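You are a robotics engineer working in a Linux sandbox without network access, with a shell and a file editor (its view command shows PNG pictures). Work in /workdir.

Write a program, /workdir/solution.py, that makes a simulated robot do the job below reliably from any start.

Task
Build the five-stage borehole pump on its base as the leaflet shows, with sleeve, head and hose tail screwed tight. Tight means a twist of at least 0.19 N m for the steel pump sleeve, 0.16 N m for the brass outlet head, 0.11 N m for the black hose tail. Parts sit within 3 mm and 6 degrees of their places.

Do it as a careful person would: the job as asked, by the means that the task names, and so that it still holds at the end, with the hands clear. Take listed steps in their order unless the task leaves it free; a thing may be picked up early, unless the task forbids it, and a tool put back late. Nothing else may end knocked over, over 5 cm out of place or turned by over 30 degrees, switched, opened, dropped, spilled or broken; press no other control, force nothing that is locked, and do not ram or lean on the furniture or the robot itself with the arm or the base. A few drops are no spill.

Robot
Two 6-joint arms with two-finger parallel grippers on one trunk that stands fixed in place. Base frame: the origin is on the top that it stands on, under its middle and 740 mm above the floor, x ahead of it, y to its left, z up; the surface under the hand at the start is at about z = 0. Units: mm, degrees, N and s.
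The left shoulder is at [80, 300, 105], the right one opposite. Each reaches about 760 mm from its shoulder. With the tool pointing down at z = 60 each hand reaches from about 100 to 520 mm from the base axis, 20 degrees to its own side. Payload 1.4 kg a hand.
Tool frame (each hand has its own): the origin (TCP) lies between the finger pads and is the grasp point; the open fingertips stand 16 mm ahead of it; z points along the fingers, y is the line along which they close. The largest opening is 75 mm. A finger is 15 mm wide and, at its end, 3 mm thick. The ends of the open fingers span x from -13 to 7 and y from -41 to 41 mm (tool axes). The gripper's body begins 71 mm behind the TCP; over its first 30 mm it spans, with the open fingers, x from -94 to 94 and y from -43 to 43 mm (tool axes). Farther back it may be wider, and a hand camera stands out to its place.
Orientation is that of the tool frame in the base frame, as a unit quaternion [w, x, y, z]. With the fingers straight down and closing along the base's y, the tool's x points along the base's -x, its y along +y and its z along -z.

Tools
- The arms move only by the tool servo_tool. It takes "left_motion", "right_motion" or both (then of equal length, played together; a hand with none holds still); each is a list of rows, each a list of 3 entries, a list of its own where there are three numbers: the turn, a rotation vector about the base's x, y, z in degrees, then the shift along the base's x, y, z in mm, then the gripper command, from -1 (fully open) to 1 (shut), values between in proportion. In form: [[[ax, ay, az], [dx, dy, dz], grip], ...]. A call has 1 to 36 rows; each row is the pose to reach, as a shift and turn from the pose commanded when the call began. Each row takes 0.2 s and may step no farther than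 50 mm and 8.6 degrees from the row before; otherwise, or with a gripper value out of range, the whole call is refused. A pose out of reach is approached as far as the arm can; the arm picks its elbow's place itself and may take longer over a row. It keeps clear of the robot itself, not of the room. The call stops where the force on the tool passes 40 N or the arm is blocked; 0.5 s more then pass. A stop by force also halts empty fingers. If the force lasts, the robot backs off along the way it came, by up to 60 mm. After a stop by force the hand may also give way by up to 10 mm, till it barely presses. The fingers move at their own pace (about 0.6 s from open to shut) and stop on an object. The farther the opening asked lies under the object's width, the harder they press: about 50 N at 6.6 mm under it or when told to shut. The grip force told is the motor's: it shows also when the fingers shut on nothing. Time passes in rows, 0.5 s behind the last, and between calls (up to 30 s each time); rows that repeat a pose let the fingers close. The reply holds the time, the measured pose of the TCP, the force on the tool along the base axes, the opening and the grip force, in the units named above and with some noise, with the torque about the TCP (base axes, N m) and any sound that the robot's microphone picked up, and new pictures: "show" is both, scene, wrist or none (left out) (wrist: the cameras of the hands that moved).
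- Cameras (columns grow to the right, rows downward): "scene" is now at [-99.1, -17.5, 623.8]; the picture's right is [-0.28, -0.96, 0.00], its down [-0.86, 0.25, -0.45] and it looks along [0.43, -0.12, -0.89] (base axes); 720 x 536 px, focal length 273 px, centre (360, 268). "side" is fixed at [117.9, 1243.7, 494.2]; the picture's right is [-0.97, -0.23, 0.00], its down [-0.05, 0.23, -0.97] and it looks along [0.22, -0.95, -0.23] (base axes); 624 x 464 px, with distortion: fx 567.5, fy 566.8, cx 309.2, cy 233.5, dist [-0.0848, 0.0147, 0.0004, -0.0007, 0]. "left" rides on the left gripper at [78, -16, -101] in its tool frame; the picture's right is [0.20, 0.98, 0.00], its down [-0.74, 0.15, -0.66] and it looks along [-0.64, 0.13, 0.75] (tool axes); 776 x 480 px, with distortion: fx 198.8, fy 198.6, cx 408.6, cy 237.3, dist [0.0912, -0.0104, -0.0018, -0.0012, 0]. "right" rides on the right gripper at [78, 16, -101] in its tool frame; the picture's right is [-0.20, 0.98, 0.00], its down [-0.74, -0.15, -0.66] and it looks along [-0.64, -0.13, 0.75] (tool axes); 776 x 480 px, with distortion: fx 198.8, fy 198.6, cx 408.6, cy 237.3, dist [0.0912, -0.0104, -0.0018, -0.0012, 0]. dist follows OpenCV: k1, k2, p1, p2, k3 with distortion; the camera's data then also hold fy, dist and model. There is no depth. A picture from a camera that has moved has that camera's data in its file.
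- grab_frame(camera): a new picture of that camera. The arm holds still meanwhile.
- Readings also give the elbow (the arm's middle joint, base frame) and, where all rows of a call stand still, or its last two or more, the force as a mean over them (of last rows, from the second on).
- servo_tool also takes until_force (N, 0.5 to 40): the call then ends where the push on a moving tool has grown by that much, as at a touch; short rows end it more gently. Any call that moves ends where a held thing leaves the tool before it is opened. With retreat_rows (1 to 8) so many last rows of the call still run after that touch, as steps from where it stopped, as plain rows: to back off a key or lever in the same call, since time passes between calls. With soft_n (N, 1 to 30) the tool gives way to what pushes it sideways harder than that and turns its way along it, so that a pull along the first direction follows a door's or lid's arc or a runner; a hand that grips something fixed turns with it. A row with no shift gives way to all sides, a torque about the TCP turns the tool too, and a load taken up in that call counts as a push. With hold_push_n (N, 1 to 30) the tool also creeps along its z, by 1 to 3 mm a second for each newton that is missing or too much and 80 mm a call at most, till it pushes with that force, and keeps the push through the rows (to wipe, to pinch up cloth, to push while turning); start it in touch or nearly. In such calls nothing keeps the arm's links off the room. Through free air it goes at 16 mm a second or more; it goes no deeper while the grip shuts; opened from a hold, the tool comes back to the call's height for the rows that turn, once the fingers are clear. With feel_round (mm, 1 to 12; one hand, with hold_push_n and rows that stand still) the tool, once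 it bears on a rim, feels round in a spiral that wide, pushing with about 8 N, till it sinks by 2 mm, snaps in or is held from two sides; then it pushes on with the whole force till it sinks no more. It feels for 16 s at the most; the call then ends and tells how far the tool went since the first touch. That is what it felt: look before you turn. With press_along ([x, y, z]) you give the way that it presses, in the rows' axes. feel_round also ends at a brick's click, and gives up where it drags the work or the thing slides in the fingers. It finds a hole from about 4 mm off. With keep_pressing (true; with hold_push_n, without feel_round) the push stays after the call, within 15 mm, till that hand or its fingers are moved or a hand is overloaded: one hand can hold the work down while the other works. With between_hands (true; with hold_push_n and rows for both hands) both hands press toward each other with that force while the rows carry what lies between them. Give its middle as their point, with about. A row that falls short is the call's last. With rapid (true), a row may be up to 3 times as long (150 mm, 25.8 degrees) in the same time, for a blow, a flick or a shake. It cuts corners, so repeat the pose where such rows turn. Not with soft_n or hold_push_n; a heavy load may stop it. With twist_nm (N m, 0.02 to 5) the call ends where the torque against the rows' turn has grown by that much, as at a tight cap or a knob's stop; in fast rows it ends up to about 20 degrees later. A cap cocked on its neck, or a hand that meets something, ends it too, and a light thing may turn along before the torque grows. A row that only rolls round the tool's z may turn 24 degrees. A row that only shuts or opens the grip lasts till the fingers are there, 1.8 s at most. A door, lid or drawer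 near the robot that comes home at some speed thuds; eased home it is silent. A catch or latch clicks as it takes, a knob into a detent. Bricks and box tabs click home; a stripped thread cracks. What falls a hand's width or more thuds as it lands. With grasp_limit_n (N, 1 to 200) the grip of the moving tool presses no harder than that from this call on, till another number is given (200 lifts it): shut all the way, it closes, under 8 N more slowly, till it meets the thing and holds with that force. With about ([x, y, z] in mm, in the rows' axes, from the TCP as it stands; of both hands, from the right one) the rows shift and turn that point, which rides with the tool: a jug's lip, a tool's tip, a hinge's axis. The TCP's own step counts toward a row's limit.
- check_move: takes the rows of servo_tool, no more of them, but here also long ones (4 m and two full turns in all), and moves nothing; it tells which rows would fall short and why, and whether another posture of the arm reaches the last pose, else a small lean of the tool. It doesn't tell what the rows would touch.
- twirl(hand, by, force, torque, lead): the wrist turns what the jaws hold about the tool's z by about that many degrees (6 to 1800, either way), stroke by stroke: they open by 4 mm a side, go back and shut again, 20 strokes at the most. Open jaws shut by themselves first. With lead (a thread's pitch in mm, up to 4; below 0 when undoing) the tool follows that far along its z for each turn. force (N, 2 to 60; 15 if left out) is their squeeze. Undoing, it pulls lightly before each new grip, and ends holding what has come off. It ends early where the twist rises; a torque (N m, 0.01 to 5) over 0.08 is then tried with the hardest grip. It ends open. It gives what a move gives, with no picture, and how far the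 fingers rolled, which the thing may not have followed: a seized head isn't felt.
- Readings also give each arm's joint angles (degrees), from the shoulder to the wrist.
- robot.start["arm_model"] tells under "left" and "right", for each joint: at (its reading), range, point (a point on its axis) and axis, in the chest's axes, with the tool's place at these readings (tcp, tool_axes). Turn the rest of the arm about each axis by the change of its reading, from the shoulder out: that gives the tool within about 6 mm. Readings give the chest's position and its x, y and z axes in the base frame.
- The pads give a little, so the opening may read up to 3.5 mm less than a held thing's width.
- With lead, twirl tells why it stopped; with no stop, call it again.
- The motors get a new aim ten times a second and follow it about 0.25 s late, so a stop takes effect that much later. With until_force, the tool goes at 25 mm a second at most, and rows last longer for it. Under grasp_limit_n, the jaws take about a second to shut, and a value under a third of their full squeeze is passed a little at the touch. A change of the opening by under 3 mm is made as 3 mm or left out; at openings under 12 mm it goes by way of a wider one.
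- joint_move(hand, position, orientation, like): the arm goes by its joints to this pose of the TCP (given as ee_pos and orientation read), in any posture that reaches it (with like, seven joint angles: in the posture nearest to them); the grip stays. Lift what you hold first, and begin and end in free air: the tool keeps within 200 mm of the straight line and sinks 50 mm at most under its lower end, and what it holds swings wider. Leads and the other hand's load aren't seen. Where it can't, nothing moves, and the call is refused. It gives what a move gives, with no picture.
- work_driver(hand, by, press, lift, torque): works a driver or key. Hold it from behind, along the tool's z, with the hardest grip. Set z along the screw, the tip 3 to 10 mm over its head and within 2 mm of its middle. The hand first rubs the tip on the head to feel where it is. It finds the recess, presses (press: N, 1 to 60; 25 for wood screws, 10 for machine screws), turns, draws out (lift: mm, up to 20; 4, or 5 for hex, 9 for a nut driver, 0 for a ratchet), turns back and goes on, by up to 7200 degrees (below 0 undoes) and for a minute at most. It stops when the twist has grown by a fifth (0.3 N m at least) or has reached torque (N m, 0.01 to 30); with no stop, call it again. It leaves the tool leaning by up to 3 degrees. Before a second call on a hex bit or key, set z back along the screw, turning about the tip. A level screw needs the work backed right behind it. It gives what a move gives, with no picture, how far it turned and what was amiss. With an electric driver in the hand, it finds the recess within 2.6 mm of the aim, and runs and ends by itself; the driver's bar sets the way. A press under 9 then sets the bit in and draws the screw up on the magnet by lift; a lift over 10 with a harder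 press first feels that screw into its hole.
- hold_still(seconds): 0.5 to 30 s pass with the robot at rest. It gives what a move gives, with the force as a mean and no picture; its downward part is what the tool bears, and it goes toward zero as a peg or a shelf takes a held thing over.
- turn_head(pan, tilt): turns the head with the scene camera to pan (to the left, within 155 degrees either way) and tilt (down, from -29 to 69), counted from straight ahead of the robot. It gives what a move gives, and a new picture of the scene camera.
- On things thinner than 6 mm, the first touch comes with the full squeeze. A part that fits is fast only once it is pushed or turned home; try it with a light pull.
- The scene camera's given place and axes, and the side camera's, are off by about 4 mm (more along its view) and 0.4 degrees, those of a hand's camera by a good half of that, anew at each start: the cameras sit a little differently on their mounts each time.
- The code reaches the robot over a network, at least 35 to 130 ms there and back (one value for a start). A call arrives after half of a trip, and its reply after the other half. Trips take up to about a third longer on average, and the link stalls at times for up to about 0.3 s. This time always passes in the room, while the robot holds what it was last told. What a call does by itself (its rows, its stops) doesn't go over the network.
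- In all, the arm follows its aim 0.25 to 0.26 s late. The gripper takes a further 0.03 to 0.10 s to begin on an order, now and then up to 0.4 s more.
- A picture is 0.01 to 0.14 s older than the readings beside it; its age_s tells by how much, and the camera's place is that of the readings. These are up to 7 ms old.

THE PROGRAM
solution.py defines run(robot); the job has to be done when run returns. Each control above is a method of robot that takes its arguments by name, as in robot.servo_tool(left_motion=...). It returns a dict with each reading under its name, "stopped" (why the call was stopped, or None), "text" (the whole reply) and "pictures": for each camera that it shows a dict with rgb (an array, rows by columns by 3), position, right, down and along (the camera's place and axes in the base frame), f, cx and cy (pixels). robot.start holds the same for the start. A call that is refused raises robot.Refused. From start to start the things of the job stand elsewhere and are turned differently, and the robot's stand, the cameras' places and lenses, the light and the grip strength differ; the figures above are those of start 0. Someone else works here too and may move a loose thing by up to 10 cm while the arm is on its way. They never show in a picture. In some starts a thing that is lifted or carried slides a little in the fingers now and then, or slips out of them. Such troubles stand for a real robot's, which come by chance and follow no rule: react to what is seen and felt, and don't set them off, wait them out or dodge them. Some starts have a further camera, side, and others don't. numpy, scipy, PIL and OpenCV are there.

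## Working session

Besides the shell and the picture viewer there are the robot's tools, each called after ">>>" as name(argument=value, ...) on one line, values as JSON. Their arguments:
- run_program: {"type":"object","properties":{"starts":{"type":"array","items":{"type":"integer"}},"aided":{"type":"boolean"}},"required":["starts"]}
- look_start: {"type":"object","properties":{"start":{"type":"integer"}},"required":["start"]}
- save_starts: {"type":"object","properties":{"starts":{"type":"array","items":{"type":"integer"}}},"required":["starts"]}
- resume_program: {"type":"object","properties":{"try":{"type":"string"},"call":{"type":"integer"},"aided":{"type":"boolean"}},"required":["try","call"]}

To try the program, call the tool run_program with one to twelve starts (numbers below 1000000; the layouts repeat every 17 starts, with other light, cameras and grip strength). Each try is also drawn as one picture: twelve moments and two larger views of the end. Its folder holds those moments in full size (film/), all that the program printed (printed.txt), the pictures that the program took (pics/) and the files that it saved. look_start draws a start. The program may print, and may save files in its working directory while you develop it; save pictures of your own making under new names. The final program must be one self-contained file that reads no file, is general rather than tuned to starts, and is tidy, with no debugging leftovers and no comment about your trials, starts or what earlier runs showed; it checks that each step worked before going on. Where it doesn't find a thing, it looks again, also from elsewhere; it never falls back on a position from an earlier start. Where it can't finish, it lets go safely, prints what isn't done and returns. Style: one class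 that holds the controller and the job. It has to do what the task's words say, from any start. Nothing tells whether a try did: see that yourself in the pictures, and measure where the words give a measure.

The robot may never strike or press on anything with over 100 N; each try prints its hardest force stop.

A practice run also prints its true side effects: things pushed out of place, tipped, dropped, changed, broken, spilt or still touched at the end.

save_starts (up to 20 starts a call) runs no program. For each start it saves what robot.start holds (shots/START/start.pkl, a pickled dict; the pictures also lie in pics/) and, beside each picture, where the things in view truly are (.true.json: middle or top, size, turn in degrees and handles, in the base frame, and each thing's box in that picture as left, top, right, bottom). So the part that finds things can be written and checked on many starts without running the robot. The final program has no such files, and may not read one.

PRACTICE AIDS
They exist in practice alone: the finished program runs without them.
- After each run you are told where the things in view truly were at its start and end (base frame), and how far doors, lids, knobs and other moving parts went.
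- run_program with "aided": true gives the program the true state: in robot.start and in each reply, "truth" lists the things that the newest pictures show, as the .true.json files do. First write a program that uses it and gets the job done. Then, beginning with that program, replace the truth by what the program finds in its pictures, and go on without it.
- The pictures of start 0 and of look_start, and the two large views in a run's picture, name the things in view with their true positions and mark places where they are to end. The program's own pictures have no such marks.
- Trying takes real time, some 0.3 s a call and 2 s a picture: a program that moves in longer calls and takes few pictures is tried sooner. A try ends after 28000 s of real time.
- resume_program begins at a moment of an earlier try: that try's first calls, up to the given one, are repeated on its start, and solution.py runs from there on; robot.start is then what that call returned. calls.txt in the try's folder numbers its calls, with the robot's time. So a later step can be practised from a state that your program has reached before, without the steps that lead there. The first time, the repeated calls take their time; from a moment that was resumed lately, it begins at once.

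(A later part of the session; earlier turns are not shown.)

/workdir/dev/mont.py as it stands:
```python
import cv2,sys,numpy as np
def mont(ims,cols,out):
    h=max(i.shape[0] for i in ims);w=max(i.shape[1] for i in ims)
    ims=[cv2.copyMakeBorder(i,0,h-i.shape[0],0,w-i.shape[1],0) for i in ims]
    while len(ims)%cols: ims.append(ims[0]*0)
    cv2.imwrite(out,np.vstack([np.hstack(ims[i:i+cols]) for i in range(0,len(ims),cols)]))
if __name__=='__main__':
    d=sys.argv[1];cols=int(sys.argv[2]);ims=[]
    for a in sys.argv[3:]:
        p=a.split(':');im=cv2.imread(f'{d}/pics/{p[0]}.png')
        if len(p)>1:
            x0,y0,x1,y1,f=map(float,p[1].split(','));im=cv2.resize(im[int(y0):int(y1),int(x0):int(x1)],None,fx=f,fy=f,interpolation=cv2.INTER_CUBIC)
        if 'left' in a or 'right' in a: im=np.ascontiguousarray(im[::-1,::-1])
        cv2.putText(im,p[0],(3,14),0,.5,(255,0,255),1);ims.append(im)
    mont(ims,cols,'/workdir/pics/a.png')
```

```bash
cd /workdir/dev; cat src/b_vision.py
```

```text
# ---------------------------------------------------------------- pictures


def make_view(picture, frame=None):
    if frame is None:
        axes = np.array([picture["right"], picture["down"], picture["along"]], float).T
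        frame = pose(picture["position"], Rotation.from_matrix(axes).as_matrix())
    rgb = np.asarray(picture["rgb"], np.float32)
    dist = picture.get("dist")
    return SimpleNamespace(rgb=rgb, frame=frame, hidden=np.zeros(rgb.shape[:2], np.uint8), tones=None, field=None,
                           focal=np.array([picture["f"], picture.get("fy") or picture["f"]]),
                           centre=np.array([picture["cx"], picture["cy"]]),
                           dist=np.zeros(5) if dist is None else np.array(dist, float))


def project(view, points):
    local = (np.asarray(points, float) - view.frame[:3, 3]) @ view.frame[:3, :3]
    depth = np.maximum(local[..., 2], 1.0)
    x, y = local[..., 0] / depth, local[..., 1] / depth
    k1, k2, p1, p2, k3 = view.dist
    r2 = np.minimum(x * x + y * y, 6.0)
    gain = 1 + r2 * (k1 + r2 * (k2 + r2 * k3)) + np.clip(2 * (p1 * y + p2 * x), -0.05, 0.05)
    return np.stack([x * gain + p2 * r2, y * gain + p1 * r2], -1) * view.focal + view.centre


def rays(view, pixels):
    matrix = np.array([[view.focal[0], 0, view.centre[0]], [0, view.focal[1], view.centre[1]], [0, 0, 1]])
    flat = cv2.undistortPointsIter(np.asarray(pixels, float).reshape(-1, 1, 2), matrix, view.dist, None, None,
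                                   (cv2.TERM_CRITERIA_COUNT, 20, 0))[:, 0]
    return (np.c_[flat, np.ones(len(flat))] @ view.frame[:3, :3].T).reshape(np.shape(pixels)[:-1] + (3,))


def on_level(view, pixels, level):
    ray = rays(view, pixels)
    return view.frame[:3, 3] + ray * (level - view.frame[2, 3]) / np.minimum(ray[..., 2:], -1e-3)


def sample(image, pixels):
    flat = np.asarray(pixels, np.float32).reshape(len(pixels), -1, 2)
    values = cv2.remap(image, flat, None, cv2.INTER_CUBIC, borderMode=cv2.BORDER_REPLICATE)
    return values.reshape(np.shape(pixels)[:-1] + image.shape[2:])


def cut(image, corner, size):
    """A window of the image, black where it overhangs."""
    shift = np.array([[1.0, 0, -corner[0]], [0, 1, -corner[1]]])
    return cv2.warpAffine(image, shift, tuple(map(int, size)), flags=cv2.INTER_NEAREST)


def visible(view, pixels):
    rows, columns = view.hidden.shape
    cells = np.clip(np.round(pixels).astype(int), 0, [columns - 1, rows - 1])
    inside = (pixels > 4).all(-1) & (pixels < [columns - 5, rows - 5]).all(-1)
    return inside & (view.hidden[cells[..., 1], cells[..., 0]] == 0)


def paint(mask, view, points, margin=0, corner=(0, 0), value=1):
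    """Fills the picture of the points' convex hull, and margin pixels round it."""
    points = points[apply(inv(view.frame), points)[:, 2] > 5]
    if len(points) > 2:
        hull = cv2.convexHull(np.round(np.clip(project(view, points) - corner, -9999, 9999)).astype(np.int32))
        cv2.fillConvexPoly(mask, hull, value)
        if margin:
            cv2.polylines(mask, [hull], True, value, 2 * margin)


def paint_part(mask, view, kind, frame, margin=0, corner=(0, 0), value=1):
    rings = rims(kind, frame)
    for pair in zip(rings, rings[1:]):
        paint(mask, view, np.vstack(pair), margin, corner, value)


def tones(view):
    """Brightness, redness and yellowness of each pixel, as log ratios to the bench's wood."""
    if view.tones is None:
        log = np.log(view.rgb + 8)
        raw = np.dstack([log.mean(2), log[..., 0] - log[..., 1], log[..., 1] - log[..., 2]])
        pixels = project(view, np.mgrid[100:600:10, -560:500:10, 0:1].reshape(3, -1).T)
        pixels = pixels[visible(view, pixels)]
        seen = sample(raw, pixels) if len(pixels) > 50 else raw[view.hidden == 0][::80]
        wood = np.array([4.8, 0.19, 0.2])
        for band in (0.09, 0.06, 0.04):
            like = (abs(seen - wood)[:, 1:] < band).all(1)
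            wood = np.median(seen[like], 0) if like.sum() > 10 else wood
        view.tones = raw - wood.astype(np.float32)
    return view.tones


def coloured(view, kind):
    low, high = np.array(COLOURS[kind][:2], np.float32)
    beyond = np.maximum(np.maximum(low - tones(view), tones(view) - high), 0) / np.float32([0.1, 0.02, 0.02])
    return np.exp(-(beyond ** 2).sum(2))


def own_colour(view, kind):
    return coloured(view, kind) * (view.hidden == 0) * (1 - 0.7 * coloured(view, "wood"))


def likeness(view, kind, frame):
    """How much of the part's colour shows within its outline, 1 being the usual share."""
    inside = np.zeros_like(view.hidden)
    paint_part(inside, view, kind, frame)
    inside = inside > view.hidden
    colour = "diffuser, close up" if kind == "diffuser" else kind
    return own_colour(view, colour)[inside].sum() / max(inside.sum(), 1) / COLOURS[colour][2]


def direction_code(double):
    fourfold = double ** 2
    return np.stack([double.real, double.imag, fourfold.real, fourfold.imag], -1).astype(np.float32) / 2 ** 0.5


def edge_field(view):
    """The picture's thin edges, each with its direction coded in four channels."""
    if view.field is None:
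        image = cv2.GaussianBlur(tones(view) * np.float32([1, 1.5, 1.5]), (0, 0), 0.6)
        dx, dy = (cv2.Scharr(image, -1, *order, scale=1 / 32) for order in ((1, 0), (0, 1)))
        double = (dx * dx - dy * dy).sum(2) + 2j * (dx * dy).sum(2)
        power = abs(double) + 1e-9
        rows, columns = np.indices(power.shape, np.float32)
        across = np.sqrt(double / power).astype(np.complex64)
        beside = np.maximum(*(cv2.remap(power, columns + step.real, rows + step.imag, cv2.INTER_LINEAR)
                              for step in (across, -across)))
        strength = power / (power + 0.035 ** 2) * np.minimum(power / (beside + 1e-9), 1) ** 2 * (view.hidden == 0)
        view.field = cv2.GaussianBlur(direction_code(double / power) * strength[..., None], (0, 0), 0.6)
    return view.field


# ---------------------------------------------------------------- fitting models to pictures


def in_picture(view, rows, frame):
    """Of the edge points that the view shows: places, pixels and normals."""
    points = apply(frame, rows[:, :3])
    pixels = project(view, points)
    along = unit(project(view, points + 0.05 * rows[:, 3:] @ frame[:3, :3].T) - pixels)
    shown = visible(view, pixels)
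    return points[shown], pixels[shown], along[shown][:, ::-1] * [1, -1]


def nearest_edges(view, pixels, normals, reach):
    """How far along each normal the best colour edge lies, and how clear it is (0 to 1)."""
    offsets = np.arange(-np.ceil(reach) - 1, np.ceil(reach) + 1.1, 0.5)
    along = normals[:, ::-1] * [1, -1]
    spots = (pixels[:, None, None] + offsets[:, None, None] * normals[:, None, None]
             + np.array([-1, 0, 1])[:, None] * along[:, None, None])
    colours = sample(view.rgb, spots).mean(2)
    change = colours[:, 2:] - colours[:, :-2]
    grey = change.mean(2, keepdims=True)
    slope = np.sqrt(grey[..., 0] ** 2 + 2 * ((change - grey) ** 2).sum(2))
    left, mid, right = slope[:, :-2], slope[:, 1:-1], slope[:, 2:]
    place = offsets[2:-2] + 0.25 * np.clip((right - left) / np.maximum(2 * mid - left - right, 1e-6), -1, 1)
    clear = mid ** 2 / (mid ** 2 + 6.0 ** 2) * ((mid >= left) & (mid > right))
    best = np.argmax(clear * mid ** 0.3 * np.exp(-(place / reach) ** 2), 1)
    index = np.arange(len(pixels))
    return place[index, best], clear[index, best]


def fit(view, model, frame, prior, slack, reaches=(2.5, 2, 1.5, 1.5)):
    """Moves a model's frame till its edges lie on the picture's. slack: its likely offset from prior, per axis."""
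    stiff = np.diag(1 / np.array(slack, float) ** 2)
    for k, reach in enumerate(reaches):
        if k % 2 == 0:
            rows = edges(model, view, frame)
        points, pixels, normals = in_picture(view, rows, frame)
        if len(points) < 8:
            return SimpleNamespace(frame=prior, score=0.0, weight=stiff, loose=np.eye(6))
        gap, clear = nearest_edges(view, pixels, normals, reach)
        pull = ((project(view, points + 0.01 * np.eye(3)[:, None]) - pixels) * normals).sum(2).T / 0.01
        slopes = np.c_[pull, np.radians(np.cross(points - frame[:3, 3], pull))]
        drift, step = offset(frame, prior), np.zeros(6)
        for width in (1.0, 0.7, 0.5, 0.5):
            trust = 2 * clear / (1 + ((gap - slopes @ step) / (width * reach)) ** 2) ** 2
            weight = slopes.T @ (trust[:, None] * slopes) + stiff
            step = np.linalg.solve(weight, slopes.T @ (trust * gap) - stiff @ drift)
        frame = nudged(frame, step)
    score = np.sum(clear * np.exp(-((gap - slopes @ step) / 0.8) ** 2)) / max(len(gap), min(0.3 * len(rows), 60))
    loose = np.linalg.cholesky(inv(slopes.T @ slopes / len(gap) + 2 * stiff))
    return SimpleNamespace(frame=frame, score=score, weight=weight, loose=loose)


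def match_map(view, model, frame, reach):
    """How well the model's edges match for each shift in the picture, up to reach pixels."""
    rows = edges(model, view, frame)
    _, pixels, normals = in_picture(view, rows, frame)
    if len(pixels) < 8:
        return np.zeros((2 * reach + 1, 2 * reach + 1), np.float32)
    cells = np.round(pixels).astype(int)
    corner, size = cells.min(0), np.ptp(cells, axis=0) + 1
    stencil = np.zeros((size[1], size[0], 4), np.float32)
    np.add.at(stencil, tuple((cells - corner).T[::-1]), direction_code((normals @ [1, 1j]) ** 2))
    window = cut(edge_field(view), corner - reach, size + 2 * reach)
    return cv2.matchTemplate(window, stencil, cv2.TM_CCORR) / max(len(pixels), 0.6 * len(rows))


def peaks(scores, count):
    """The highest scores of a map that lie a few pixels apart, each with its place."""
    for _ in range(count):
        _, score, _, place = cv2.minMaxLoc(scores)
        yield score, np.array(place)
        cv2.circle(scores, place, 5, -1, -1)


def find(view, model, prior, slack, turns=(np.zeros(3),), tries=4):
    """Searches round the prior frame for a model and fits the best matches."""
    anchor = edges(model, view, prior)[:, :3].mean(0)
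    eye, sight = view.frame[:3, 3], apply(prior, anchor) - view.frame[:3, 3]
    far, spread = norm(sight), 2.5 * max(slack[:3])
    reach = int(spread / far * view.focal[0] * 1.2) + 2
    depths = 0 if slack[2] < 1 else min(int(spread / far / 0.025), 5)
    trials = []
    for turn, depth in product(turns, np.arange(-depths, depths + 1) * 0.025):
        trial = pose(sight * depth) @ nudged(prior, np.r_[0, 0, 0, turn])
        spot = apply(trial, anchor)
        for score, place in peaks(match_map(view, model, trial, reach), 3):
            ray = unit(rays(view, project(view, spot) + place - reach))
            length = (spot - eye)[2] / ray[2] if slack[2] < 1 else norm(spot - eye)
            trials.append((score, place, pose(eye + ray * length - spot) @ trial))
    trials.sort(key=lambda trial: -trial[0])
    starts = trials[:3]
    for trial in trials:
        if len(starts) < 7 and all(norm(trial[1] - place) > 5 for _, place, _ in starts):
            starts.append(trial)

    def merit(found):
        return found.score - 0.004 * np.sum((offset(found.frame, prior) / slack) ** 2)

    best = max((fit(view, model, frame, prior, slack) for *_, frame in starts + [(prior,)]), key=merit)
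    chance = np.random.default_rng(0)
    for _ in range(tries):  # parallel edges can trap a fit, so start again a few pixels off
        start = nudged(best.frame, best.loose @ chance.normal(size=6) * chance.uniform(0.5, 1.3))
        best = max(best, fit(view, model, start, prior, slack, (4, 3, 2, 1.5, 1.5)), key=merit)
    return best


def find_base(view):
    """The pump's base in a scene picture, or None."""
    brass = cv2.blur(coloured(view, "head"), (7, 7)) > 0.5
    _, _, stats, centres = cv2.connectedComponentsWithStats(brass.astype(np.uint8))
    spots = [on_level(view, centre, 55) * [1, 1, 0] for centre in centres[1:][stats[1:, 4] > 40]]
    yaws = UP * np.arange(-20, 21, 5)[:, None]
    found = [find(view, shape(BARE_BASE), pose(spot), [12, 12, 0.1, 0.1, 0.1, 10], yaws)
             for spot in spots if 150 < spot[0] < 560 and abs(spot[1]) < 450]
    best = max(found, key=lambda result: result.score, default=None)
    return best.frame if best and best.score > 0.4 else None


def bare_wood(view):
    """Where the picture shows the bench's top, without specks of like colour elsewhere."""
    wood = (cv2.blur(coloured(view, "wood"), (3, 3)) > 0.4) & (view.hidden == 0)
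    _, labels, stats, _ = cv2.connectedComponentsWithStats(wood.astype(np.uint8))
    return wood & (stats[labels, 4] > 400)


def find_furniture(view):
    """A mask of the big things round the bench in a scene picture, and posts along their fronts.

    The posts are stepped, as the one such thing within reach is the leaflet's stand, which leans back.
    """
    size = int(0.135 * view.focal[0]) | 1
    other = ~bare_wood(view) & (view.hidden == 0)
    big = cv2.morphologyEx(other.astype(np.uint8), cv2.MORPH_OPEN, np.ones((size, 2 * size + 1), np.uint8))
    rows, columns = np.nonzero((big[:-1] > big[1:]) & (np.arange(big.shape[1]) % 6 == 0))
    fronts = on_level(view, np.c_[columns, rows], 0) if len(rows) else np.zeros((0, 3))
    return big, [(x + back, y, 25, top) for x, y, _ in fronts if 250 < x < 850 and abs(y) < 750
                 for back, top in ((30, 50), (45, 260))]


def colour_map(view, kind, colour, clutter, frame, reach):
    """The part's colour inside its outline less the clutter round it, for each shift."""
    pixels = np.clip(project(view, rims(kind, frame).reshape(-1, 3)), -100, 900)
    corner, size = pixels.min(0).astype(int) - 8, np.ptp(pixels, axis=0).astype(int) + 18
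    inside = np.zeros(size[::-1], np.uint8)
    paint_part(inside, view, kind, frame, corner=corner)
    rim = cv2.dilate(inside, np.ones((13, 13), np.uint8)) - cv2.dilate(inside, np.ones((5, 5), np.uint8))
    within, around = (cv2.matchTemplate(cut(image, corner - reach, size + 2 * reach),
                                        np.float32(mask / max(mask.sum(), 1)), cv2.TM_CCORR)
                      for image, mask in ((colour, inside), (clutter, rim)))
    return np.minimum(within / COLOURS[kind][2], 1) - 1.5 * np.maximum(around - 0.25, 0)


def spot_parts(view, kind, region, clutter, any_way_up):
    """Likely parts of this kind on the bench, within a region of the picture."""
    colour = own_colour(view, kind)
    size = int(1.2 * radius(kind) * view.focal[0] / view.frame[2, 3]) | 1
    share = cv2.blur(colour, (size, size)) * region * (cv2.blur(clutter, (4 * size + 1,) * 2) < 0.75)
    found = []
    for _ in range(20):
        _, most, _, pixel = cv2.minMaxLoc(share)
        if most < 0.33 * COLOURS[kind][2]:
            break
        cv2.circle(share, pixel, size + 1, 0, -1)
        reach, trials = int(size * max(1, height(kind) / radius(kind) / 2)) + 2, []
        for lie in lies(kind) if any_way_up else [(0, 0)]:
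            level = middle(kind, resting(kind, (0, 0), *lie))[2]
            frame = resting(kind, on_level(view, pixel, level), *lie)
            scores = colour_map(view, kind, colour, clutter, frame, reach)
            scores += 1.5 * match_map(view, lone(kind), frame, reach)
            _, score, _, place = cv2.minMaxLoc(scores)
            frame = resting(kind, on_level(view, np.add(pixel, place) - reach, level), *lie)
            trials.append(SimpleNamespace(kind=kind, frame=frame, score=score))
        found.append(max(trials, key=lambda trial: trial.score))
        paint_part(share, view, kind, found[-1].frame, value=0)
    return found


def find_part(view, kind, frame, slack, turns=(np.zeros(3),)):
    """Searches round a frame for a part, turning it about its middle."""
    centre = pose(UP * height(kind) / 2)
    found = find(view, shape([(kind, -centre[2, 3])]), frame @ centre, slack, turns)
    return SimpleNamespace(kind=kind, frame=found.frame @ inv(centre), score=found.score)
```

```bash
cd /workdir/dev; cat trail.py; cat brief.sh; cat lst.py; cat t68.py; cat t71.py; ls ../runs | tail -30
```

```text
# ======================= practice only =======================
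import pickle,time,sys,traceback,copy,os,glob
np.set_printoptions(precision=1,suppress=True,linewidth=220)
KIND={'strainer ring':'strainer','orange stage impeller':'impeller','grey diffuser':'diffuser','white bearing spider':'spider','red check valve':'valve','steel pump sleeve':'sleeve','brass outlet head':'head','black hose tail':'tail'}
LOG=dict(views=[],finds=[],calls=[],marks=[],first=0)
_find=find
def find(view,model,prior,slack,turns=(np.zeros(3),),tries=4):
    r=_find(view,model,prior,slack,turns,tries)
    if hasattr(view,'no'):
        LOG['finds'].append(dict(view=view.no,frame=view.frame.copy(),hidden=cv2.imencode('.png',view.hidden)[1],model=model,prior=prior.copy(),slack=slack,turns=turns,tries=tries,res=copy.copy(r)))
    return r
class Spy:
    def __init__(s,robot): s.r=robot;s.start=robot.start;s.n=0;s.truth=None;s.clock=robot.start.get('clock',0);s.Refused=robot.Refused
    def __getattr__(s,name):
        def f(**k):
            o=getattr(s.r,name)(**k);s.n+=1;s.last=o;s.clock=o.get('clock',s.clock)
            if o.get('truth') is not None and o.get('pictures'): s.truth=o['truth']
            LOG['calls'].append((name,k,{a:b for a,b in o.items() if a not in('pictures','text')}))
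            if o.get('stopped'): print('   STOPPED',s.n,o['stopped'][:110])
            if o.get('heard'): print('   HEARD',s.n,o.get('heard'))
            return o
        return f
class Dev(PumpBuilder):
    def look(s,arm=None):
        v=super().look(arm);v.no=len(LOG['views']);v.cam=arm.name if arm else 'scene'
        LOG['views'].append(dict(png=cv2.imencode('.jpg',v.rgb.astype(np.uint8),[1,97,cv2.IMWRITE_JPEG_SAMPLING_FACTOR,cv2.IMWRITE_JPEG_SAMPLING_FACTOR_444])[1],cam=v.cam,call=s.robot.n,frame=v.frame.copy(),focal=v.focal,centre=v.centre,dist=v.dist,hidden=cv2.imencode('.png',v.hidden)[1],truth=s.robot.truth,built=list(s.built),base=s.base))
        return v
    def say(s,*a): print(f'[{s.robot.n} {s.robot.clock:.0f}s v{len(LOG["views"])-1} f{len(LOG["finds"])-1}]',*a,flush=True)
    def where(s,arm):
        p=s.part_at(arm) if arm.held else tool_at(arm);R=rot(-UP*s.facing(arm))
        return f"{arm.name[0]} {R@(p[:3,3]-s.base[:3,3])} tilt {np.degrees(R@p[:3,2])[:2] if arm.held else ''} F {R@arm.force} o {arm.opening}"
    def true(s,kind=None,near=30):
        T=[t for t in s.robot.truth or [] if norm(np.array(t['centre'][:2])-s.base[:2,3])<near and (kind is None or KIND.get(t['name'])==kind)]
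        return ' '.join(f"TRUE {KIND.get(t['name'],t['name'])[:4]} {t['centre'][:2]} {t['foot_top_z']} y{t['yaw']} t{t['tilt']}" for t in sorted(T,key=lambda t:t['foot_top_z'][1])[-1:])
    def truly(s,kind,spot):
        T=[t for t in s.robot.truth or [] if KIND.get(t['name'])==kind]
        t=min(T,key=lambda t:norm(np.array(t['centre'][:2])-spot[:2]),default=None)
        return t and f"TRUE {t['centre']} y{t['yaw']} t{t['tilt']}"
    def keep(s):
        pickle.dump(({k:v for k,v in s.__dict__.items() if k!='robot'},s.robot.n),open(f'state_{s.robot.n}_{s.robot.clock:.2f}.pkl','wb'))
    def dump(s): pickle.dump(LOG,open('log.pkl','wb'))
def run(robot):
    sys.stdout=open('out.txt','w',buffering=1)
    if 'arm_model' in robot.start and robot.start.get('clock',0)<1: d=Dev(Spy(robot))
    else:
        d=Dev.__new__(Dev);d.robot=Spy(robot);no=os.getcwd().split('start')[-1].split('_')[0]
        f=min(glob.glob(f'/workdir/runs/*_start{no}/state_*_*.pkl'),key=lambda f:abs(float(f[:-4].split('_')[-1])-robot.start['clock']))
        st,n=pickle.load(open(f,'rb'));d.__dict__.update(st);d.robot.n=LOG['first']=n;print('resumed',f,robot.start['clock'])
    t=time.time();c=time.process_time()
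    try: experiment(d) if 'experiment' in globals() else d.build()
    except Exception: print(traceback.format_exc())
    finally: d.dump();print('sim',round(d.robot.clock),'real',round(time.time()-t),'cpu',round(time.process_time()-c))
def traced(name,after=None,before=None):
    f=getattr(PumpBuilder,name)
    def g(s,*a,**k):
        if before: before(s,*a,**k)
        r=f(s,*a,**k)
        if after: after(s,r,*a,**k)
        return r
    setattr(Dev,name,g)
def _advance(s):
    s.keep()
    s.say('=====',len(s.built)-2,s.unscrewed() and 'tighten' or s.remaining()[0][0],'DOUBT'*s.in_doubt,'REVERSED'*bool(s.reversed))
    try: PumpBuilder.advance(s)
    except RuntimeError as e: s.say('TROUBLE',e);s.dump();raise
Dev.advance=_advance
def _part(p): return f'{p.kind} {middle(p.kind,p.frame).round()} t{tilt_of(p.frame):.0f} b{bearing(p.frame[:3,2]):.0f} s{p.score:.2f}' if p else 'None'
traced('glide',lambda s,r,arm,*a,**k: (not r and s.say('GLIDE FAILED',sys._getframe(2).f_code.co_name), k.get('touching') and getattr(s,'verbose',0) and s.say('    glide',s.where(arm))))
traced('travel',lambda s,r,arm,*a: not r and s.say('TRAVEL FAILED',sys._getframe(2).f_code.co_name))
traced('prepare',lambda s,r: s.say([(len(a.sights),a.offsets.round(1)) for a in s.arms],len(s.parts)))
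traced('sight',lambda s,r,arm,*a: arm.held.kind in('head','tail') and s.say('   sight',s.where(arm),s.true(arm.held.kind)))
traced('pick',lambda s,r,way: r or s.say('PICK FAILED',way.arm.opening,'stuck'*way.stuck),lambda s,way: s.say(' pick',way.arm.name[0],f"h{np.degrees(np.arctan2(-way.grip[2,0]*way.end[2,2],-way.grip[2,2]*way.end[2,2])):.0f} c{way.cost:.0f}",_part(way.part)))
traced('locate',lambda s,r,arm,part,slack: (r is None or r.score<.5 or part.kind in s.dropped and slack>5) and s.say('  LOCATE',_part(r),s.truly(part.kind,middle(part.kind,part.frame))))
traced('set_down',lambda s,r,arm,*a: s.say(' SET DOWN',_part(s.parts[-1])))
traced('survey',lambda s,r,arm=None: arm and s.say(' HAND SURVEY',arm.name,len(s.parts)))
def _enter(s,arm,eyes,rim,depth): s.n0=s.robot.n
traced('enter',lambda s,r,arm,eyes,rim,depth: s.say(f'  enter {r} calls {s.robot.n-s.n0} rim {rim:.1f}',s.where(arm)),_enter)
traced('lower',lambda s,r,arm,seat,*a: r or s.say(f'  LOWER FAILED {seat:.1f}',s.where(arm)))
traced('draw_off',lambda s,r,arm: s.say('  draw_off',r,s.where(arm)))
traced('inspect',lambda s,r,kind,rest,eyes=(): s.say('  inspect' if eyes else '  INSPECT',r and offset(r.frame,s.base@pose(UP*rest))[:5],r and round(r.score,2),s.true(kind)))
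traced('stroke',lambda s,r,arm,grip,*a: s.say(f'   stroke {r[0]:.0f} tw {r[1]:.2f}',(tool_at(arm)@inv(grip))[:3,3]-s.base[:3,3]))
traced('take_hold',lambda s,r,arm,grip,level,swing,*a: swing<0 and s.say('   undo hold',(tool_at(arm)@inv(grip))[:3,3]-s.base[:3,3],arm.opening))
traced('screw',lambda s,r,kind: s.say('  screwed',kind,r[0].name,r[1]))
traced('unscrew',lambda s,r,kind: s.say('  unscrewed',s.where(r)))
traced('make_room',lambda s,r,part: s.say(' MAKE ROOM for',_part(part),'by',_part(r and r.part)))
#!/bin/sh
# brief.sh RUNNO [starts]: only the unusual lines
r=$1; shift
for d in ${@:-$(ls -d /workdir/runs/${r}_start* | sed 's/.*start//')}; do echo "== $d"; grep -E "FAILED|TROUBLE|LOCATE|SURVEY|STOPPED|HEARD|SET DOWN|screwed|enter False|calls [2-9][0-9]|calls 1[0-9][0-9]|^sim|ROOM|INSPECT|draw_off|DOUBT|REVERSED|Not done|Error|Traceback" /workdir/runs/${r}_start$d/out.txt | grep -v "screwed.* 3\.0" | sed 's/ v[0-9]* f[0-9]*\]/]/' | cut -c1-150; done
"""lst.py RUN FROMCALL TOCALL : calls, views and finds"""
import sys
from show import *
import __main__
L=load(sys.argv[1]);a,b=int(sys.argv[2]),int(sys.argv[3])
for n in range(a,min(b,len(L['calls']))+1):
    name,k,o=L['calls'][n-1]
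    if name=='servo_tool':
        for h in('left','right'):
            if h+'_motion' in k: print(n,h[0],len(k[h+'_motion']),'g',round(k[h+'_motion'][-1][2],2),o[h+'_ee_pos'],[round(x,1) for x in o[h+'_joint angles'] ],'F',o[h+'_force'],o[h+'_moment'],'o',o[h+'_opening'],o['stopped'] or '')
    elif name!='grab_frame': print(n,name,k)
    for i,v in enumerate(L['views']):
        if v['call']==n:
            print(n,'view',i,v['cam'],' | '.join(f"f{j} {'fing' if f['model'].fixed is not None else f['model'].shown[-1][0][:5]} {f['res'].score:.2f} {offset(f['res'].frame,f['prior'])[:5].round(1)}" for j,f in enumerate(L['finds']) if f['view']==i))
import pickle,glob,sys,numpy as np
from show import *
st,n=pickle.load(open(glob.glob('/workdir/runs/034_start365/state_694_*')[0],'rb'))
d=PumpBuilder.__new__(PumpBuilder);d.__dict__.update(st)
L=load('034_start365');arm=d.arms[1]
print(d.base[:3,3],arm.offsets,arm.shift)
for n in (688,689,691,692,693,694):
    read_arm(arm,L['calls'][n-1][2]);tool,pl,ax=chain(arm,arm.joints+arm.offsets)
    print(n,tool[:3,3]+arm.shift,'\n',(pl+arm.shift)[2:].round().tolist())
    P=arm_points(arm,arm.joints,60);posts=d.posts(d.parts[-1])
    c=[clearance(p[None],posts) for p in P];i=np.argmin(c);print('  ',c[i],P[i],i,len(P))
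    print('   ',[(round(clearance(P,p[None]),1),p.round().tolist()) for p in posts if clearance(P,p[None])<45])
print([(p.kind,spot_of(p)) for p in d.parts])
"""t71.py RUN STATECALL VIEW.. : replay surveys"""
import pickle,glob,sys,numpy as np
import sol
from show import *
run=sys.argv[1];L=load(run)
st,n=pickle.load(open(glob.glob(f'/workdir/runs/{run}/state_{sys.argv[2]}_*')[0],'rb'))
d=PumpBuilder.__new__(PumpBuilder);d.__dict__.update(st)
P=lambda p:f'{p.kind} {spot_of(p)[:2].round()} t{tilt_of(p.frame):.0f} b{bearing(p.frame[:3,2]):.0f} s{p.score:.2f}'
print([P(p) for p in d.parts])
sp=sol.spot_parts
def spy(view,kind,*a):
    r=sp(view,kind,*a);print('   ',[P(p) for p in sorted(r,key=lambda p:-p.score)[:4]]);return r
sol.spot_parts=spy
for no in map(int,sys.argv[3:]):
    d.look=lambda arm=None:view_of(L,no)
    cam=L['views'][no]['cam'];print(no,cam)
    d.survey(None if cam=='scene' else d.arms[cam=='right']);print([P(p) for p in d.parts])
029_start202
029_start203
029_start8
030_start343
030_start344
030_start346
030_start347
030_start348
030_start349
030_start351
030_start352
030_start353
030_start354
030_start355
030_start356
031_start346
032_start346
033_start346
034_start357
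034_start358
034_start359
034_start360
034_start362
034_start363
034_start365
034_start367
034_start368
034_start370
034_start372
034_start373
```

```bash
cd /workdir/dev; cp -r src old/src_5; export OMP_NUM_THREADS=1; grep -l "thread doesn't take" ../runs/*/out.txt; grep -h "screwed.*None" ../runs/*/out.txt | head -20; ./brief.sh 034 370 372 373 367; python3 t71.py 034_start370 443 163 165
```

```text
../runs/034_start372/out.txt
[901 1981s v187 f348]   screwed head right None
[1230 2518s v189 f352]   screwed head right None
[1532 3017s v191 f355]   screwed head right None
== 370
[384 930s]  SET DOWN diffuser [ 410. -200.   10.] t0 b0 s2.00
[439 1111s]   enter True calls 38 rim 154.7 r [ -0.5   0.7 147.4] tilt [-0.4  0. ] F [ 2.3 -0.2 -0.5] o 52.7
[448 1147s]   LOCATE None None
[448 1147s] PICK FAILED 75.1 
[452 1164s]  HAND SURVEY right 4
[455 1180s]  HAND SURVEY left 4
[458 1197s]  HAND SURVEY right 4
[461 1212s]  HAND SURVEY left 5
[462 1224s]  MAKE ROOM for spider [518. 184.   6.] t0 b0 s1.00 by sleeve [452. 141.  30.] t90 b140 s1.31
[464 1235s]   LOCATE None None
[464 1235s] PICK FAILED 75.1 
[468 1252s]  HAND SURVEY right 4
[471 1268s]  HAND SURVEY left 5
[472 1277s]  MAKE ROOM for spider [797. 245.   6.] t0 b0 s1.12 by None
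[475 1290s]  HAND SURVEY right 4
[478 1306s]  HAND SURVEY left 4
[481 1321s]  HAND SURVEY right 4
[484 1336s]  HAND SURVEY left 5
[485 1347s]  MAKE ROOM for spider [517. 198.   6.] t0 b0 s1.08 by sleeve [471. 128.  30.] t90 b150 s1.13
[487 1359s]   LOCATE None None
[487 1359s] PICK FAILED 75.1 
[491 1376s]  HAND SURVEY right 4
[494 1391s]  HAND SURVEY left 4
[497 1406s]  HAND SURVEY right 4
[500 1421s]  HAND SURVEY left 5
[838 2112s] GLIDE FAILED back_off
[839 2115s] GLIDE FAILED back_off
sim 2387 real 5161 cpu 835
== 372
[347 834s]  SET DOWN impeller [190.  40.   9.] t0 b0 s2.00
[474 1222s]   INSPECT [-0.1 -0.4  0.2  1.3  1.4] 3.0 
[623 1516s]   INSPECT [-0.3 -0.6 -0.9  0.5  0.1] 3.0 
[901 1981s]   screwed head right None
[901 1981s] TROUBLE its thread doesn't take
[904 1987s] ===== 13 head DOUBT 
[906 1991s]   INSPECT [ 0.1 -0.5  1.1 -0.2  0.2] 3.0 
[1230 2518s]   screwed head right None
[1230 2518s] TROUBLE its thread doesn't take
[1233 2524s] ===== 13 head DOUBT 
[1235 2528s]   INSPECT [ 0.4 -0.3  1.5  0.   0.5] 3.0 
[1532 3017s]   screwed head right None
[1532 3017s] TROUBLE its thread doesn't take
[1535 3023s] ===== 13 head DOUBT 
[1537 3028s]   INSPECT [-0.2 -0.1 -7.3  0.5  0.3] 3.0 
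[1552 3062s]  SET DOWN head [190.  40.  19.] t0 b0 s2.00
[1552 3062s] ===== 13 head  REVERSED
[1613 3254s]   unscrewed r [-5.8  0.3 94.4] tilt [ 2.  -0.8] F [ 1.5 -0.3 -1.6] o 59.5
[1628 3309s]   draw_off True r [ -0.7  -0.  192.2] tilt [ 0.2 -0. ] F [-0.4 -0.5 -5.3] o 59.5
[1635 3347s]  SET DOWN sleeve [370. 100.  30.] t90 b-20 s2.00
[1635 3347s] ===== 11 spider DOUBT 
[1638 3358s]   INSPECT [ 0.1 -0.2  1.4 -0.7 -0.8] 3.0 
sim 4206 real 7293 cpu 768
== 373
[140 325s]   LOCATE None None
[140 325s] PICK FAILED 75.0 
   STOPPED 454 stopped in row 3 (left hand): the arm was blocked; the commanded pose is now the measured one
[454 1153s] GLIDE FAILED centre
[454 1153s] TROUBLE the hand can't hold it square
[459 1162s]   draw_off False l [ -3.9  -1.  168.1] tilt [ 3.6 -0.1] F [ 0.3  0.3 -3.8] o 59.6
[462 1171s] ===== 12 sleeve DOUBT 
[466 1178s]   INSPECT [ 0.1  0.3 -0.4  0.4  1.3] 3.0 
[612 1463s]   INSPECT [-0.1 -0.  -4.8  0.1  1.4] 3.0 
[627 1503s]  SET DOWN head [ 410. -400.   19.] t0 b0 s2.00
[627 1503s] ===== 13 head  REVERSED
[688 1694s]   unscrewed r [-5.8 -1.2 92.2] tilt [ 2.4 -0.4] F [ 2.8 -0.5 -2.3] o 59.4
[703 1747s]   draw_off True r [ -0.4  -0.8 193.1] tilt [0.2 0.1] F [-2.2 -0.  -4.7] o 59.4
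[710 1774s]  SET DOWN sleeve [340.  70.  30.] t90 b-19 s2.00
[710 1774s] ===== 11 spider DOUBT 
[715 1788s]   INSPECT [ 0.4  0.4  0.1 -0.   0.5] 3.0 
[1005 2375s]  HAND SURVEY right 0
[1008 2383s]  HAND SURVEY left 0
[1011 2390s]  HAND SURVEY left 1
[1027 2432s]  SET DOWN valve [ 410. -400.   13.] t0 b0 s2.00
sim 2744 real 5995 cpu 766
== 367
[238 550s]   LOWER FAILED 108.4 r [  0.    2.6 146.3] tilt [-1.4  0.3] F [-0.4 -0.7  4.4] o 16.0
[238 550s] TROUBLE it doesn't slide home
[243 560s]   draw_off True r [  1.5   1.8 191.5] tilt [ 0.1 -0.1] F [-0.7 -0.2 -1.9] o 16.0
[249 576s]  SET DOWN impeller [190.  40.   9.] t0 b0 s2.00
[641 1531s]   INSPECT [-1.  -0.  -4.9  0.1  1.8] 3.0 
[656 1569s]  SET DOWN head [400. 430.  19.] t0 b0 s2.00
[656 1569s] ===== 13 head  REVERSED
[716 1760s]   unscrewed l [-6.6  3.8 92.1] tilt [ 2.4 -1.1] F [ 2.2  0.4 -2.5] o 59.2
[728 1802s]   draw_off True l [ -0.9  -0.1 192.2] tilt [0.4 0. ] F [-1.9 -0.  -4.7] o 59.2
[729 1805s] TROUBLE there is no room to set a part down
[730 1807s]   draw_off True l [ -2.2   1.7 319.1] tilt [-0.5  0.1] F [-0.9  0.3 -4.7] o 59.2
[731 1809s]   draw_off True l [ -2.1   1.6 319.2] tilt [-0.5  0.1] F [-0.5  0.2 -4.6] o 59.2
[732 1810s]   draw_off True l [ -2.1   1.7 319.5] tilt [-0.4  0. ] F [-0.8  0.2 -4.8] o 59.2
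[733 1812s]   draw_off True l [ -2.1   1.7 319.6] tilt [-0.4  0. ] F [-1.8 -0.  -5.3] o 59.2
[734 1813s]   draw_off True l [ -2.    1.5 319.5] tilt [-0.4  0.1] F [-1.2 -0.2 -5.6] o 59.2
[736 1816s]   draw_off True l [ -2.    1.5 319.7] tilt [-0.4  0.1] F [-0.8 -0.1 -4.4] o 59.2
[737 1818s]   draw_off True l [ -1.9   1.5 319.8] tilt [-0.4  0.1] F [-1.6 -0.1 -3.9] o 59.2
[738 1819s]   draw_off True l [ -1.9   1.5 319.9] tilt [-0.3  0.1] F [-0.9  1.5 -4. ] o 59.2
[739 1821s]   draw_off True l [ -1.8   1.5 320. ] tilt [-0.3  0.1] F [-0.7 -0.8 -3.9] o 59.2
[740 1822s]   draw_off True l [ -1.8   1.4 320.5] tilt [-0.3  0.1] F [-0.6  0.8 -4. ] o 59.2
[741 1824s]   draw_off True l [ -1.8   1.3 320.6] tilt [-0.3  0.1] F [-1.5  0.1 -4.4] o 59.2
[742 1826s]   draw_off True l [ -1.7   1.4 320.7] tilt [-0.3  0.1] F [-1.8 -0.2 -4.8] o 59.2
Not done: fit the sleeve, fit the head, fit the valve, fit the tail (there is no room to set a part down).
sim 1826 real 4891 cpu 654
['sleeve [483. 162.] t90 b20 s1.41', 'head [151. -28.] t0 b0 s1.76', 'valve [370. -99.] t0 b0 s1.74', 'tail [ 338. -423.] t0 b0 s1.54', 'spider [189. 114.] t0 b0 s1.20']
163 scene
    ['head [151. -28.] t0 b0 s1.72', 'head [151. -28.] t0 b0 s1.71', 'head [151. -28.] t0 b0 s1.71']
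    ['sleeve [483. 162.] t90 b20 s1.40', 'sleeve [128.  84.] t90 b40 s1.35', 'sleeve [133.  77.] t90 b30 s1.34', 'sleeve [139.  79.] t90 b30 s1.33']
    ['spider [452. 150.] t0 b0 s1.64', 'spider [462. 148.] t0 b0 s1.31', 'spider [462. 151.] t0 b0 s1.29', 'spider [192. 116.] t0 b0 s1.18']
    ['tail [ 338. -423.] t0 b0 s1.52', 'tail [83. 33.] t0 b0 s0.24', 'tail [83. 33.] t0 b0 s0.24', 'tail [645. 528.] t0 b0 s-0.00']
    ['valve [370. -99.] t0 b0 s1.74']
['sleeve [483. 162.] t90 b20 s1.41', 'valve [370. -99.] t0 b0 s1.74', 'head [151. -28.] t0 b0 s1.72', 'tail [ 338. -423.] t0 b0 s1.52', 'spider [192. 116.] t0 b0 s1.18']
165 scene
    ['head [151. -28.] t0 b0 s1.74', 'head [151. -28.] t0 b0 s1.73', 'head [149. -28.] t0 b0 s1.70']
    ['sleeve [483. 162.] t90 b20 s1.41', 'sleeve [133.  81.] t90 b40 s1.34', 'sleeve [139.  79.] t90 b30 s1.33', 'sleeve [133.  77.] t90 b30 s1.32']
    ['spider [452. 150.] t0 b0 s1.64', 'spider [462. 148.] t0 b0 s1.32', 'spider [462. 151.] t0 b0 s1.29', 'spider [189. 116.] t0 b0 s1.19']
    ['tail [ 338. -423.] t0 b0 s1.50', 'tail [81. 34.] t0 b0 s0.16', 'tail [79. 36.] t0 b0 s0.15', 'tail [645. 528.] t0 b0 s0.00']
    ['valve [370. -99.] t0 b0 s1.73']
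['sleeve [483. 162.] t90 b20 s1.41', 'head [151. -28.] t0 b0 s1.74', 'valve [370. -99.] t0 b0 s1.73', 'tail [ 338. -423.] t0 b0 s1.50', 'spider [189. 116.] t0 b0 s1.19']
```

```bash
cd /workdir/dev; cat show.py; cat mock.py | head -120
```

```text
"""show.py RUN COLS SIZE item...   item: fN (find N overlay), vN[:span[:z]] (view N round the pump), wN (whole view)"""
import sys,pickle,glob,numpy as np,cv2
from sol import *
from mont import mont
np.set_printoptions(precision=2,suppress=True,linewidth=200)
def load(run): return pickle.load(open(glob.glob(f'/workdir/runs/{run}*/log.pkl')[0] if not glob.glob(f'/workdir/runs/{run}/log.pkl') else f'/workdir/runs/{run}/log.pkl','rb'))
def view_of(L,n,f=None):
    d=L['views'][n];e=f or d
    return SimpleNamespace(rgb=cv2.imdecode(d['png'],1).astype(np.float32),frame=e['frame'].copy(),hidden=cv2.imdecode(e['hidden'],0),tones=None,field=None,focal=d['focal'],centre=d['centre'],dist=d['dist'])
def zoom(view,centre,span,size,pts=(),text='',mask=False):
    C=view.frame[:3,3];a=unit(np.array(centre)-C);r=unit(np.cross(a,UP));d=np.cross(a,r);D=norm(centre-C)
    g=(np.arange(size)-size/2)*span/size;px=project(view,centre+g[None,:,None]*r+g[:,None,None]*d)
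    im=np.clip(255*(np.clip(sample(view.rgb,px),0,255)/255)**.8,0,255).astype(np.uint8)[...,::-1].copy()
    if mask: im[cv2.Canny((sample(view.hidden.astype(np.float32),px)>.5).astype(np.uint8)*255,50,100)>0]=(255,200,0)
    for k,p in enumerate(pts):
        q=p-C;z=q@a
        for u,v in zip(q@r/z*D*size/span+size/2,q@d/z*D*size/span+size/2): cv2.circle(im,(int(u*16),int(v*16)),14,[(0,255,0),(255,0,255),(255,255,0)][k%3],-1,cv2.LINE_AA,4)
    cv2.putText(im,text,(3,14),0,.5,(0,255,255),1)
    return im
def draw(L,it,size):
    p=it[1:].split(':');n=int(p[0])
    if it[0]=='f':
        f=L['finds'][n];v=view_of(L,f['view'],f);F=f['res'].frame;P=in_picture(v,edges(f['model'],v,F),F)[0]
        A=apply(F,edges(f['model'],v,F)[:,:3]);c=(A.min(0)+A.max(0))/2
        return zoom(v,c,float(p[1]) if len(p)>1 else max(np.ptp(A,axis=0).max()*1.35,60),size,[P],f"{it} v{f['view']} {f['res'].score:.2f}",True)
    v=view_of(L,n);d=L['views'][n]
    if it[0]=='w':
        im=v.rgb[...,::-1].astype(np.uint8);im=im if d['cam']=='scene' else im[::-1,::-1]
        return cv2.resize(im,None,fx=size/480,fy=size/480)
    top=max(z+height(k) for k,z in d['built'])
    return zoom(v,d['base'][:3,3]+UP*(float(p[2]) if len(p)>2 else top),float(p[1]) if len(p)>1 else 90,size,(),it+' '+d['cam'])
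if __name__=='__main__':
    L=load(sys.argv[1]);mont([draw(L,it,int(sys.argv[3])) for it in sys.argv[4:]],int(sys.argv[2]),'/workdir/pics/a.png')
import pickle,json,sys,glob,time
from sol import *
from dbg import KIND
np.set_printoptions(precision=0,suppress=True,linewidth=200)
BY={4:-121,16:-121,6:-70,10:80,15:-221}
class Mock(PumpBuilder):
    def look(s,arm=None): return None
    def check_hold(s,*a): pass
    def search(s,kind): s.park();s.bare=s.bare0.copy()
    def hover(s,way): return True
    def drive(s,paths,*a,**k):
        for arm,p in paths: arm.joints=p[-1]
        return True
    def travel(s,arm,goal): arm.joints=goal;return True
    def glide(s,arm,*t,**k):
        r=super().glide(arm,*t,**k)
        if not r: s.out.append('GLIDE!'+sys._getframe(1).f_code.co_name)
        return r
    def set_jaws(s,arm,o,**k): arm.opening=o or s.w-1.5
    def pick(s,way):
        s.w=way.width;h=np.degrees(np.arctan2(-way.grip[2,0]*way.end[2,2],-way.grip[2,2]*way.end[2,2]))
        s.out.append(f'{way.part.kind[:3]}:{way.arm.name[0]}{h:.0f}/{way.cost:.0f}');return super().pick(way)
    def set_down(s,arm,*a):
        t=time.process_time();super().set_down(arm,*a);p=s.parts[-1]
        s.out.append(f'>{middle(p.kind,p.frame)[:2]}t{tilt_of(p.frame):.0f}({time.process_time()-t:.0f}s)')
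def layout(n,seed=0):
    st=pickle.load(open(f'../shots/{n}/start.pkl','rb'));s=Mock(SimpleNamespace(start=st));s.out=[]
    T={}
    for f in glob.glob(f'../shots/{n}/pics/*.true.json'):
        for t in json.load(open(f))['things']: T[tuple(t['centre'])]=t
    s.base=pose((372,BY.get(n,-20),0));rng=np.random.default_rng(seed+n)
    for t in T.values():
        k=KIND.get(t['name'])
        if k: s.parts.append(SimpleNamespace(kind=k,frame=resting(k,t['centre'],*((90,t['yaw']%180) if k=='sleeve' and t['centre'][2]<40 else ())),score=2))
    s.robot.grab_frame=lambda camera: st;s.robot.Refused=KeyError
    F=np.array(find_furniture(PumpBuilder.look(s))[1]);F=F[(F[:,0]<640)&(F[:,0]>540)&(abs(F[:,1])<400)];x0=np.percentile(F[:,0],30)
    s.furniture=[(x+b,y,25,t) for b,t in((0,50),(15,260)) for x,y in [(x0,s.base[1,3]+d) for d in range(-210,220,14)]+[(805,y) for y in range(-730,730,16)]]
    for a in s.arms: a.joints=PARKED.copy();a.offsets=rng.normal(size=6)*[.7,.7,.7,3,3,3]
    bare=(BENCH[...,0]<545)|(abs(BENCH[...,1]+50)>220)
    bare=(BENCH[...,0]<x0-30)|(abs(BENCH[...,1]-s.base[1,3]-20)>220)
    s.bare0=s.bare=10*cv2.distanceTransform(np.pad(bare,1).astype(np.uint8),cv2.DIST_L2,5)[1:-1,1:-1]
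    return s
def put(s,kind,seat):
    a=s.fetch(kind,seat);a.held=None;a.opening=75;s.built.append((kind,seat))
if __name__=='__main__':
  for n in map(int,sys.argv[2:]):
    s=layout(n,int(sys.argv[1]));t=time.time()
    try:
        for kind,seat in STEPS:
            if not s.loose(kind): s.out.append('-'+kind[:3]);s.built.append((kind,seat));continue
            if kind=='head':
                s.out.append('|FLIP');a=s.fetch(kind,seat);a.held=None
                part=SimpleNamespace(kind=kind,frame=s.base@pose(UP*178.5),score=3);s.take_off(part,seat);s.park()
                a,grip,sw=s.stroke_plan('sleeve',SHAFT_TOP+15-60.5);s.out.append(f'undo {a.name[0]}{sw}')
                a.joints=joints_for(a,s.over_base(a,75,sw)@grip);a.held=SimpleNamespace(kind='sleeve',width=58,frame=squared(inv(grip)));s.w=60
                s.unscrew=lambda k:a;s.turn_sleeve_over();s.built.append(STEPS[11]);put(s,*STEPS[12]);s.out.append('|')
            put(s,kind,seat)
            if kind in THREADS: a,g,sw=s.stroke_plan(kind);s.out.append(f'S{a.name[0]}{sw}')
    except RuntimeError as e: s.out.append('ERROR '+str(e))
    print(n,round(time.time()-t),*[o for o in s.out if not(o[:3] in('imp','dif','str','spi') and int(o.split('/')[1])<35)],flush=True)
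```

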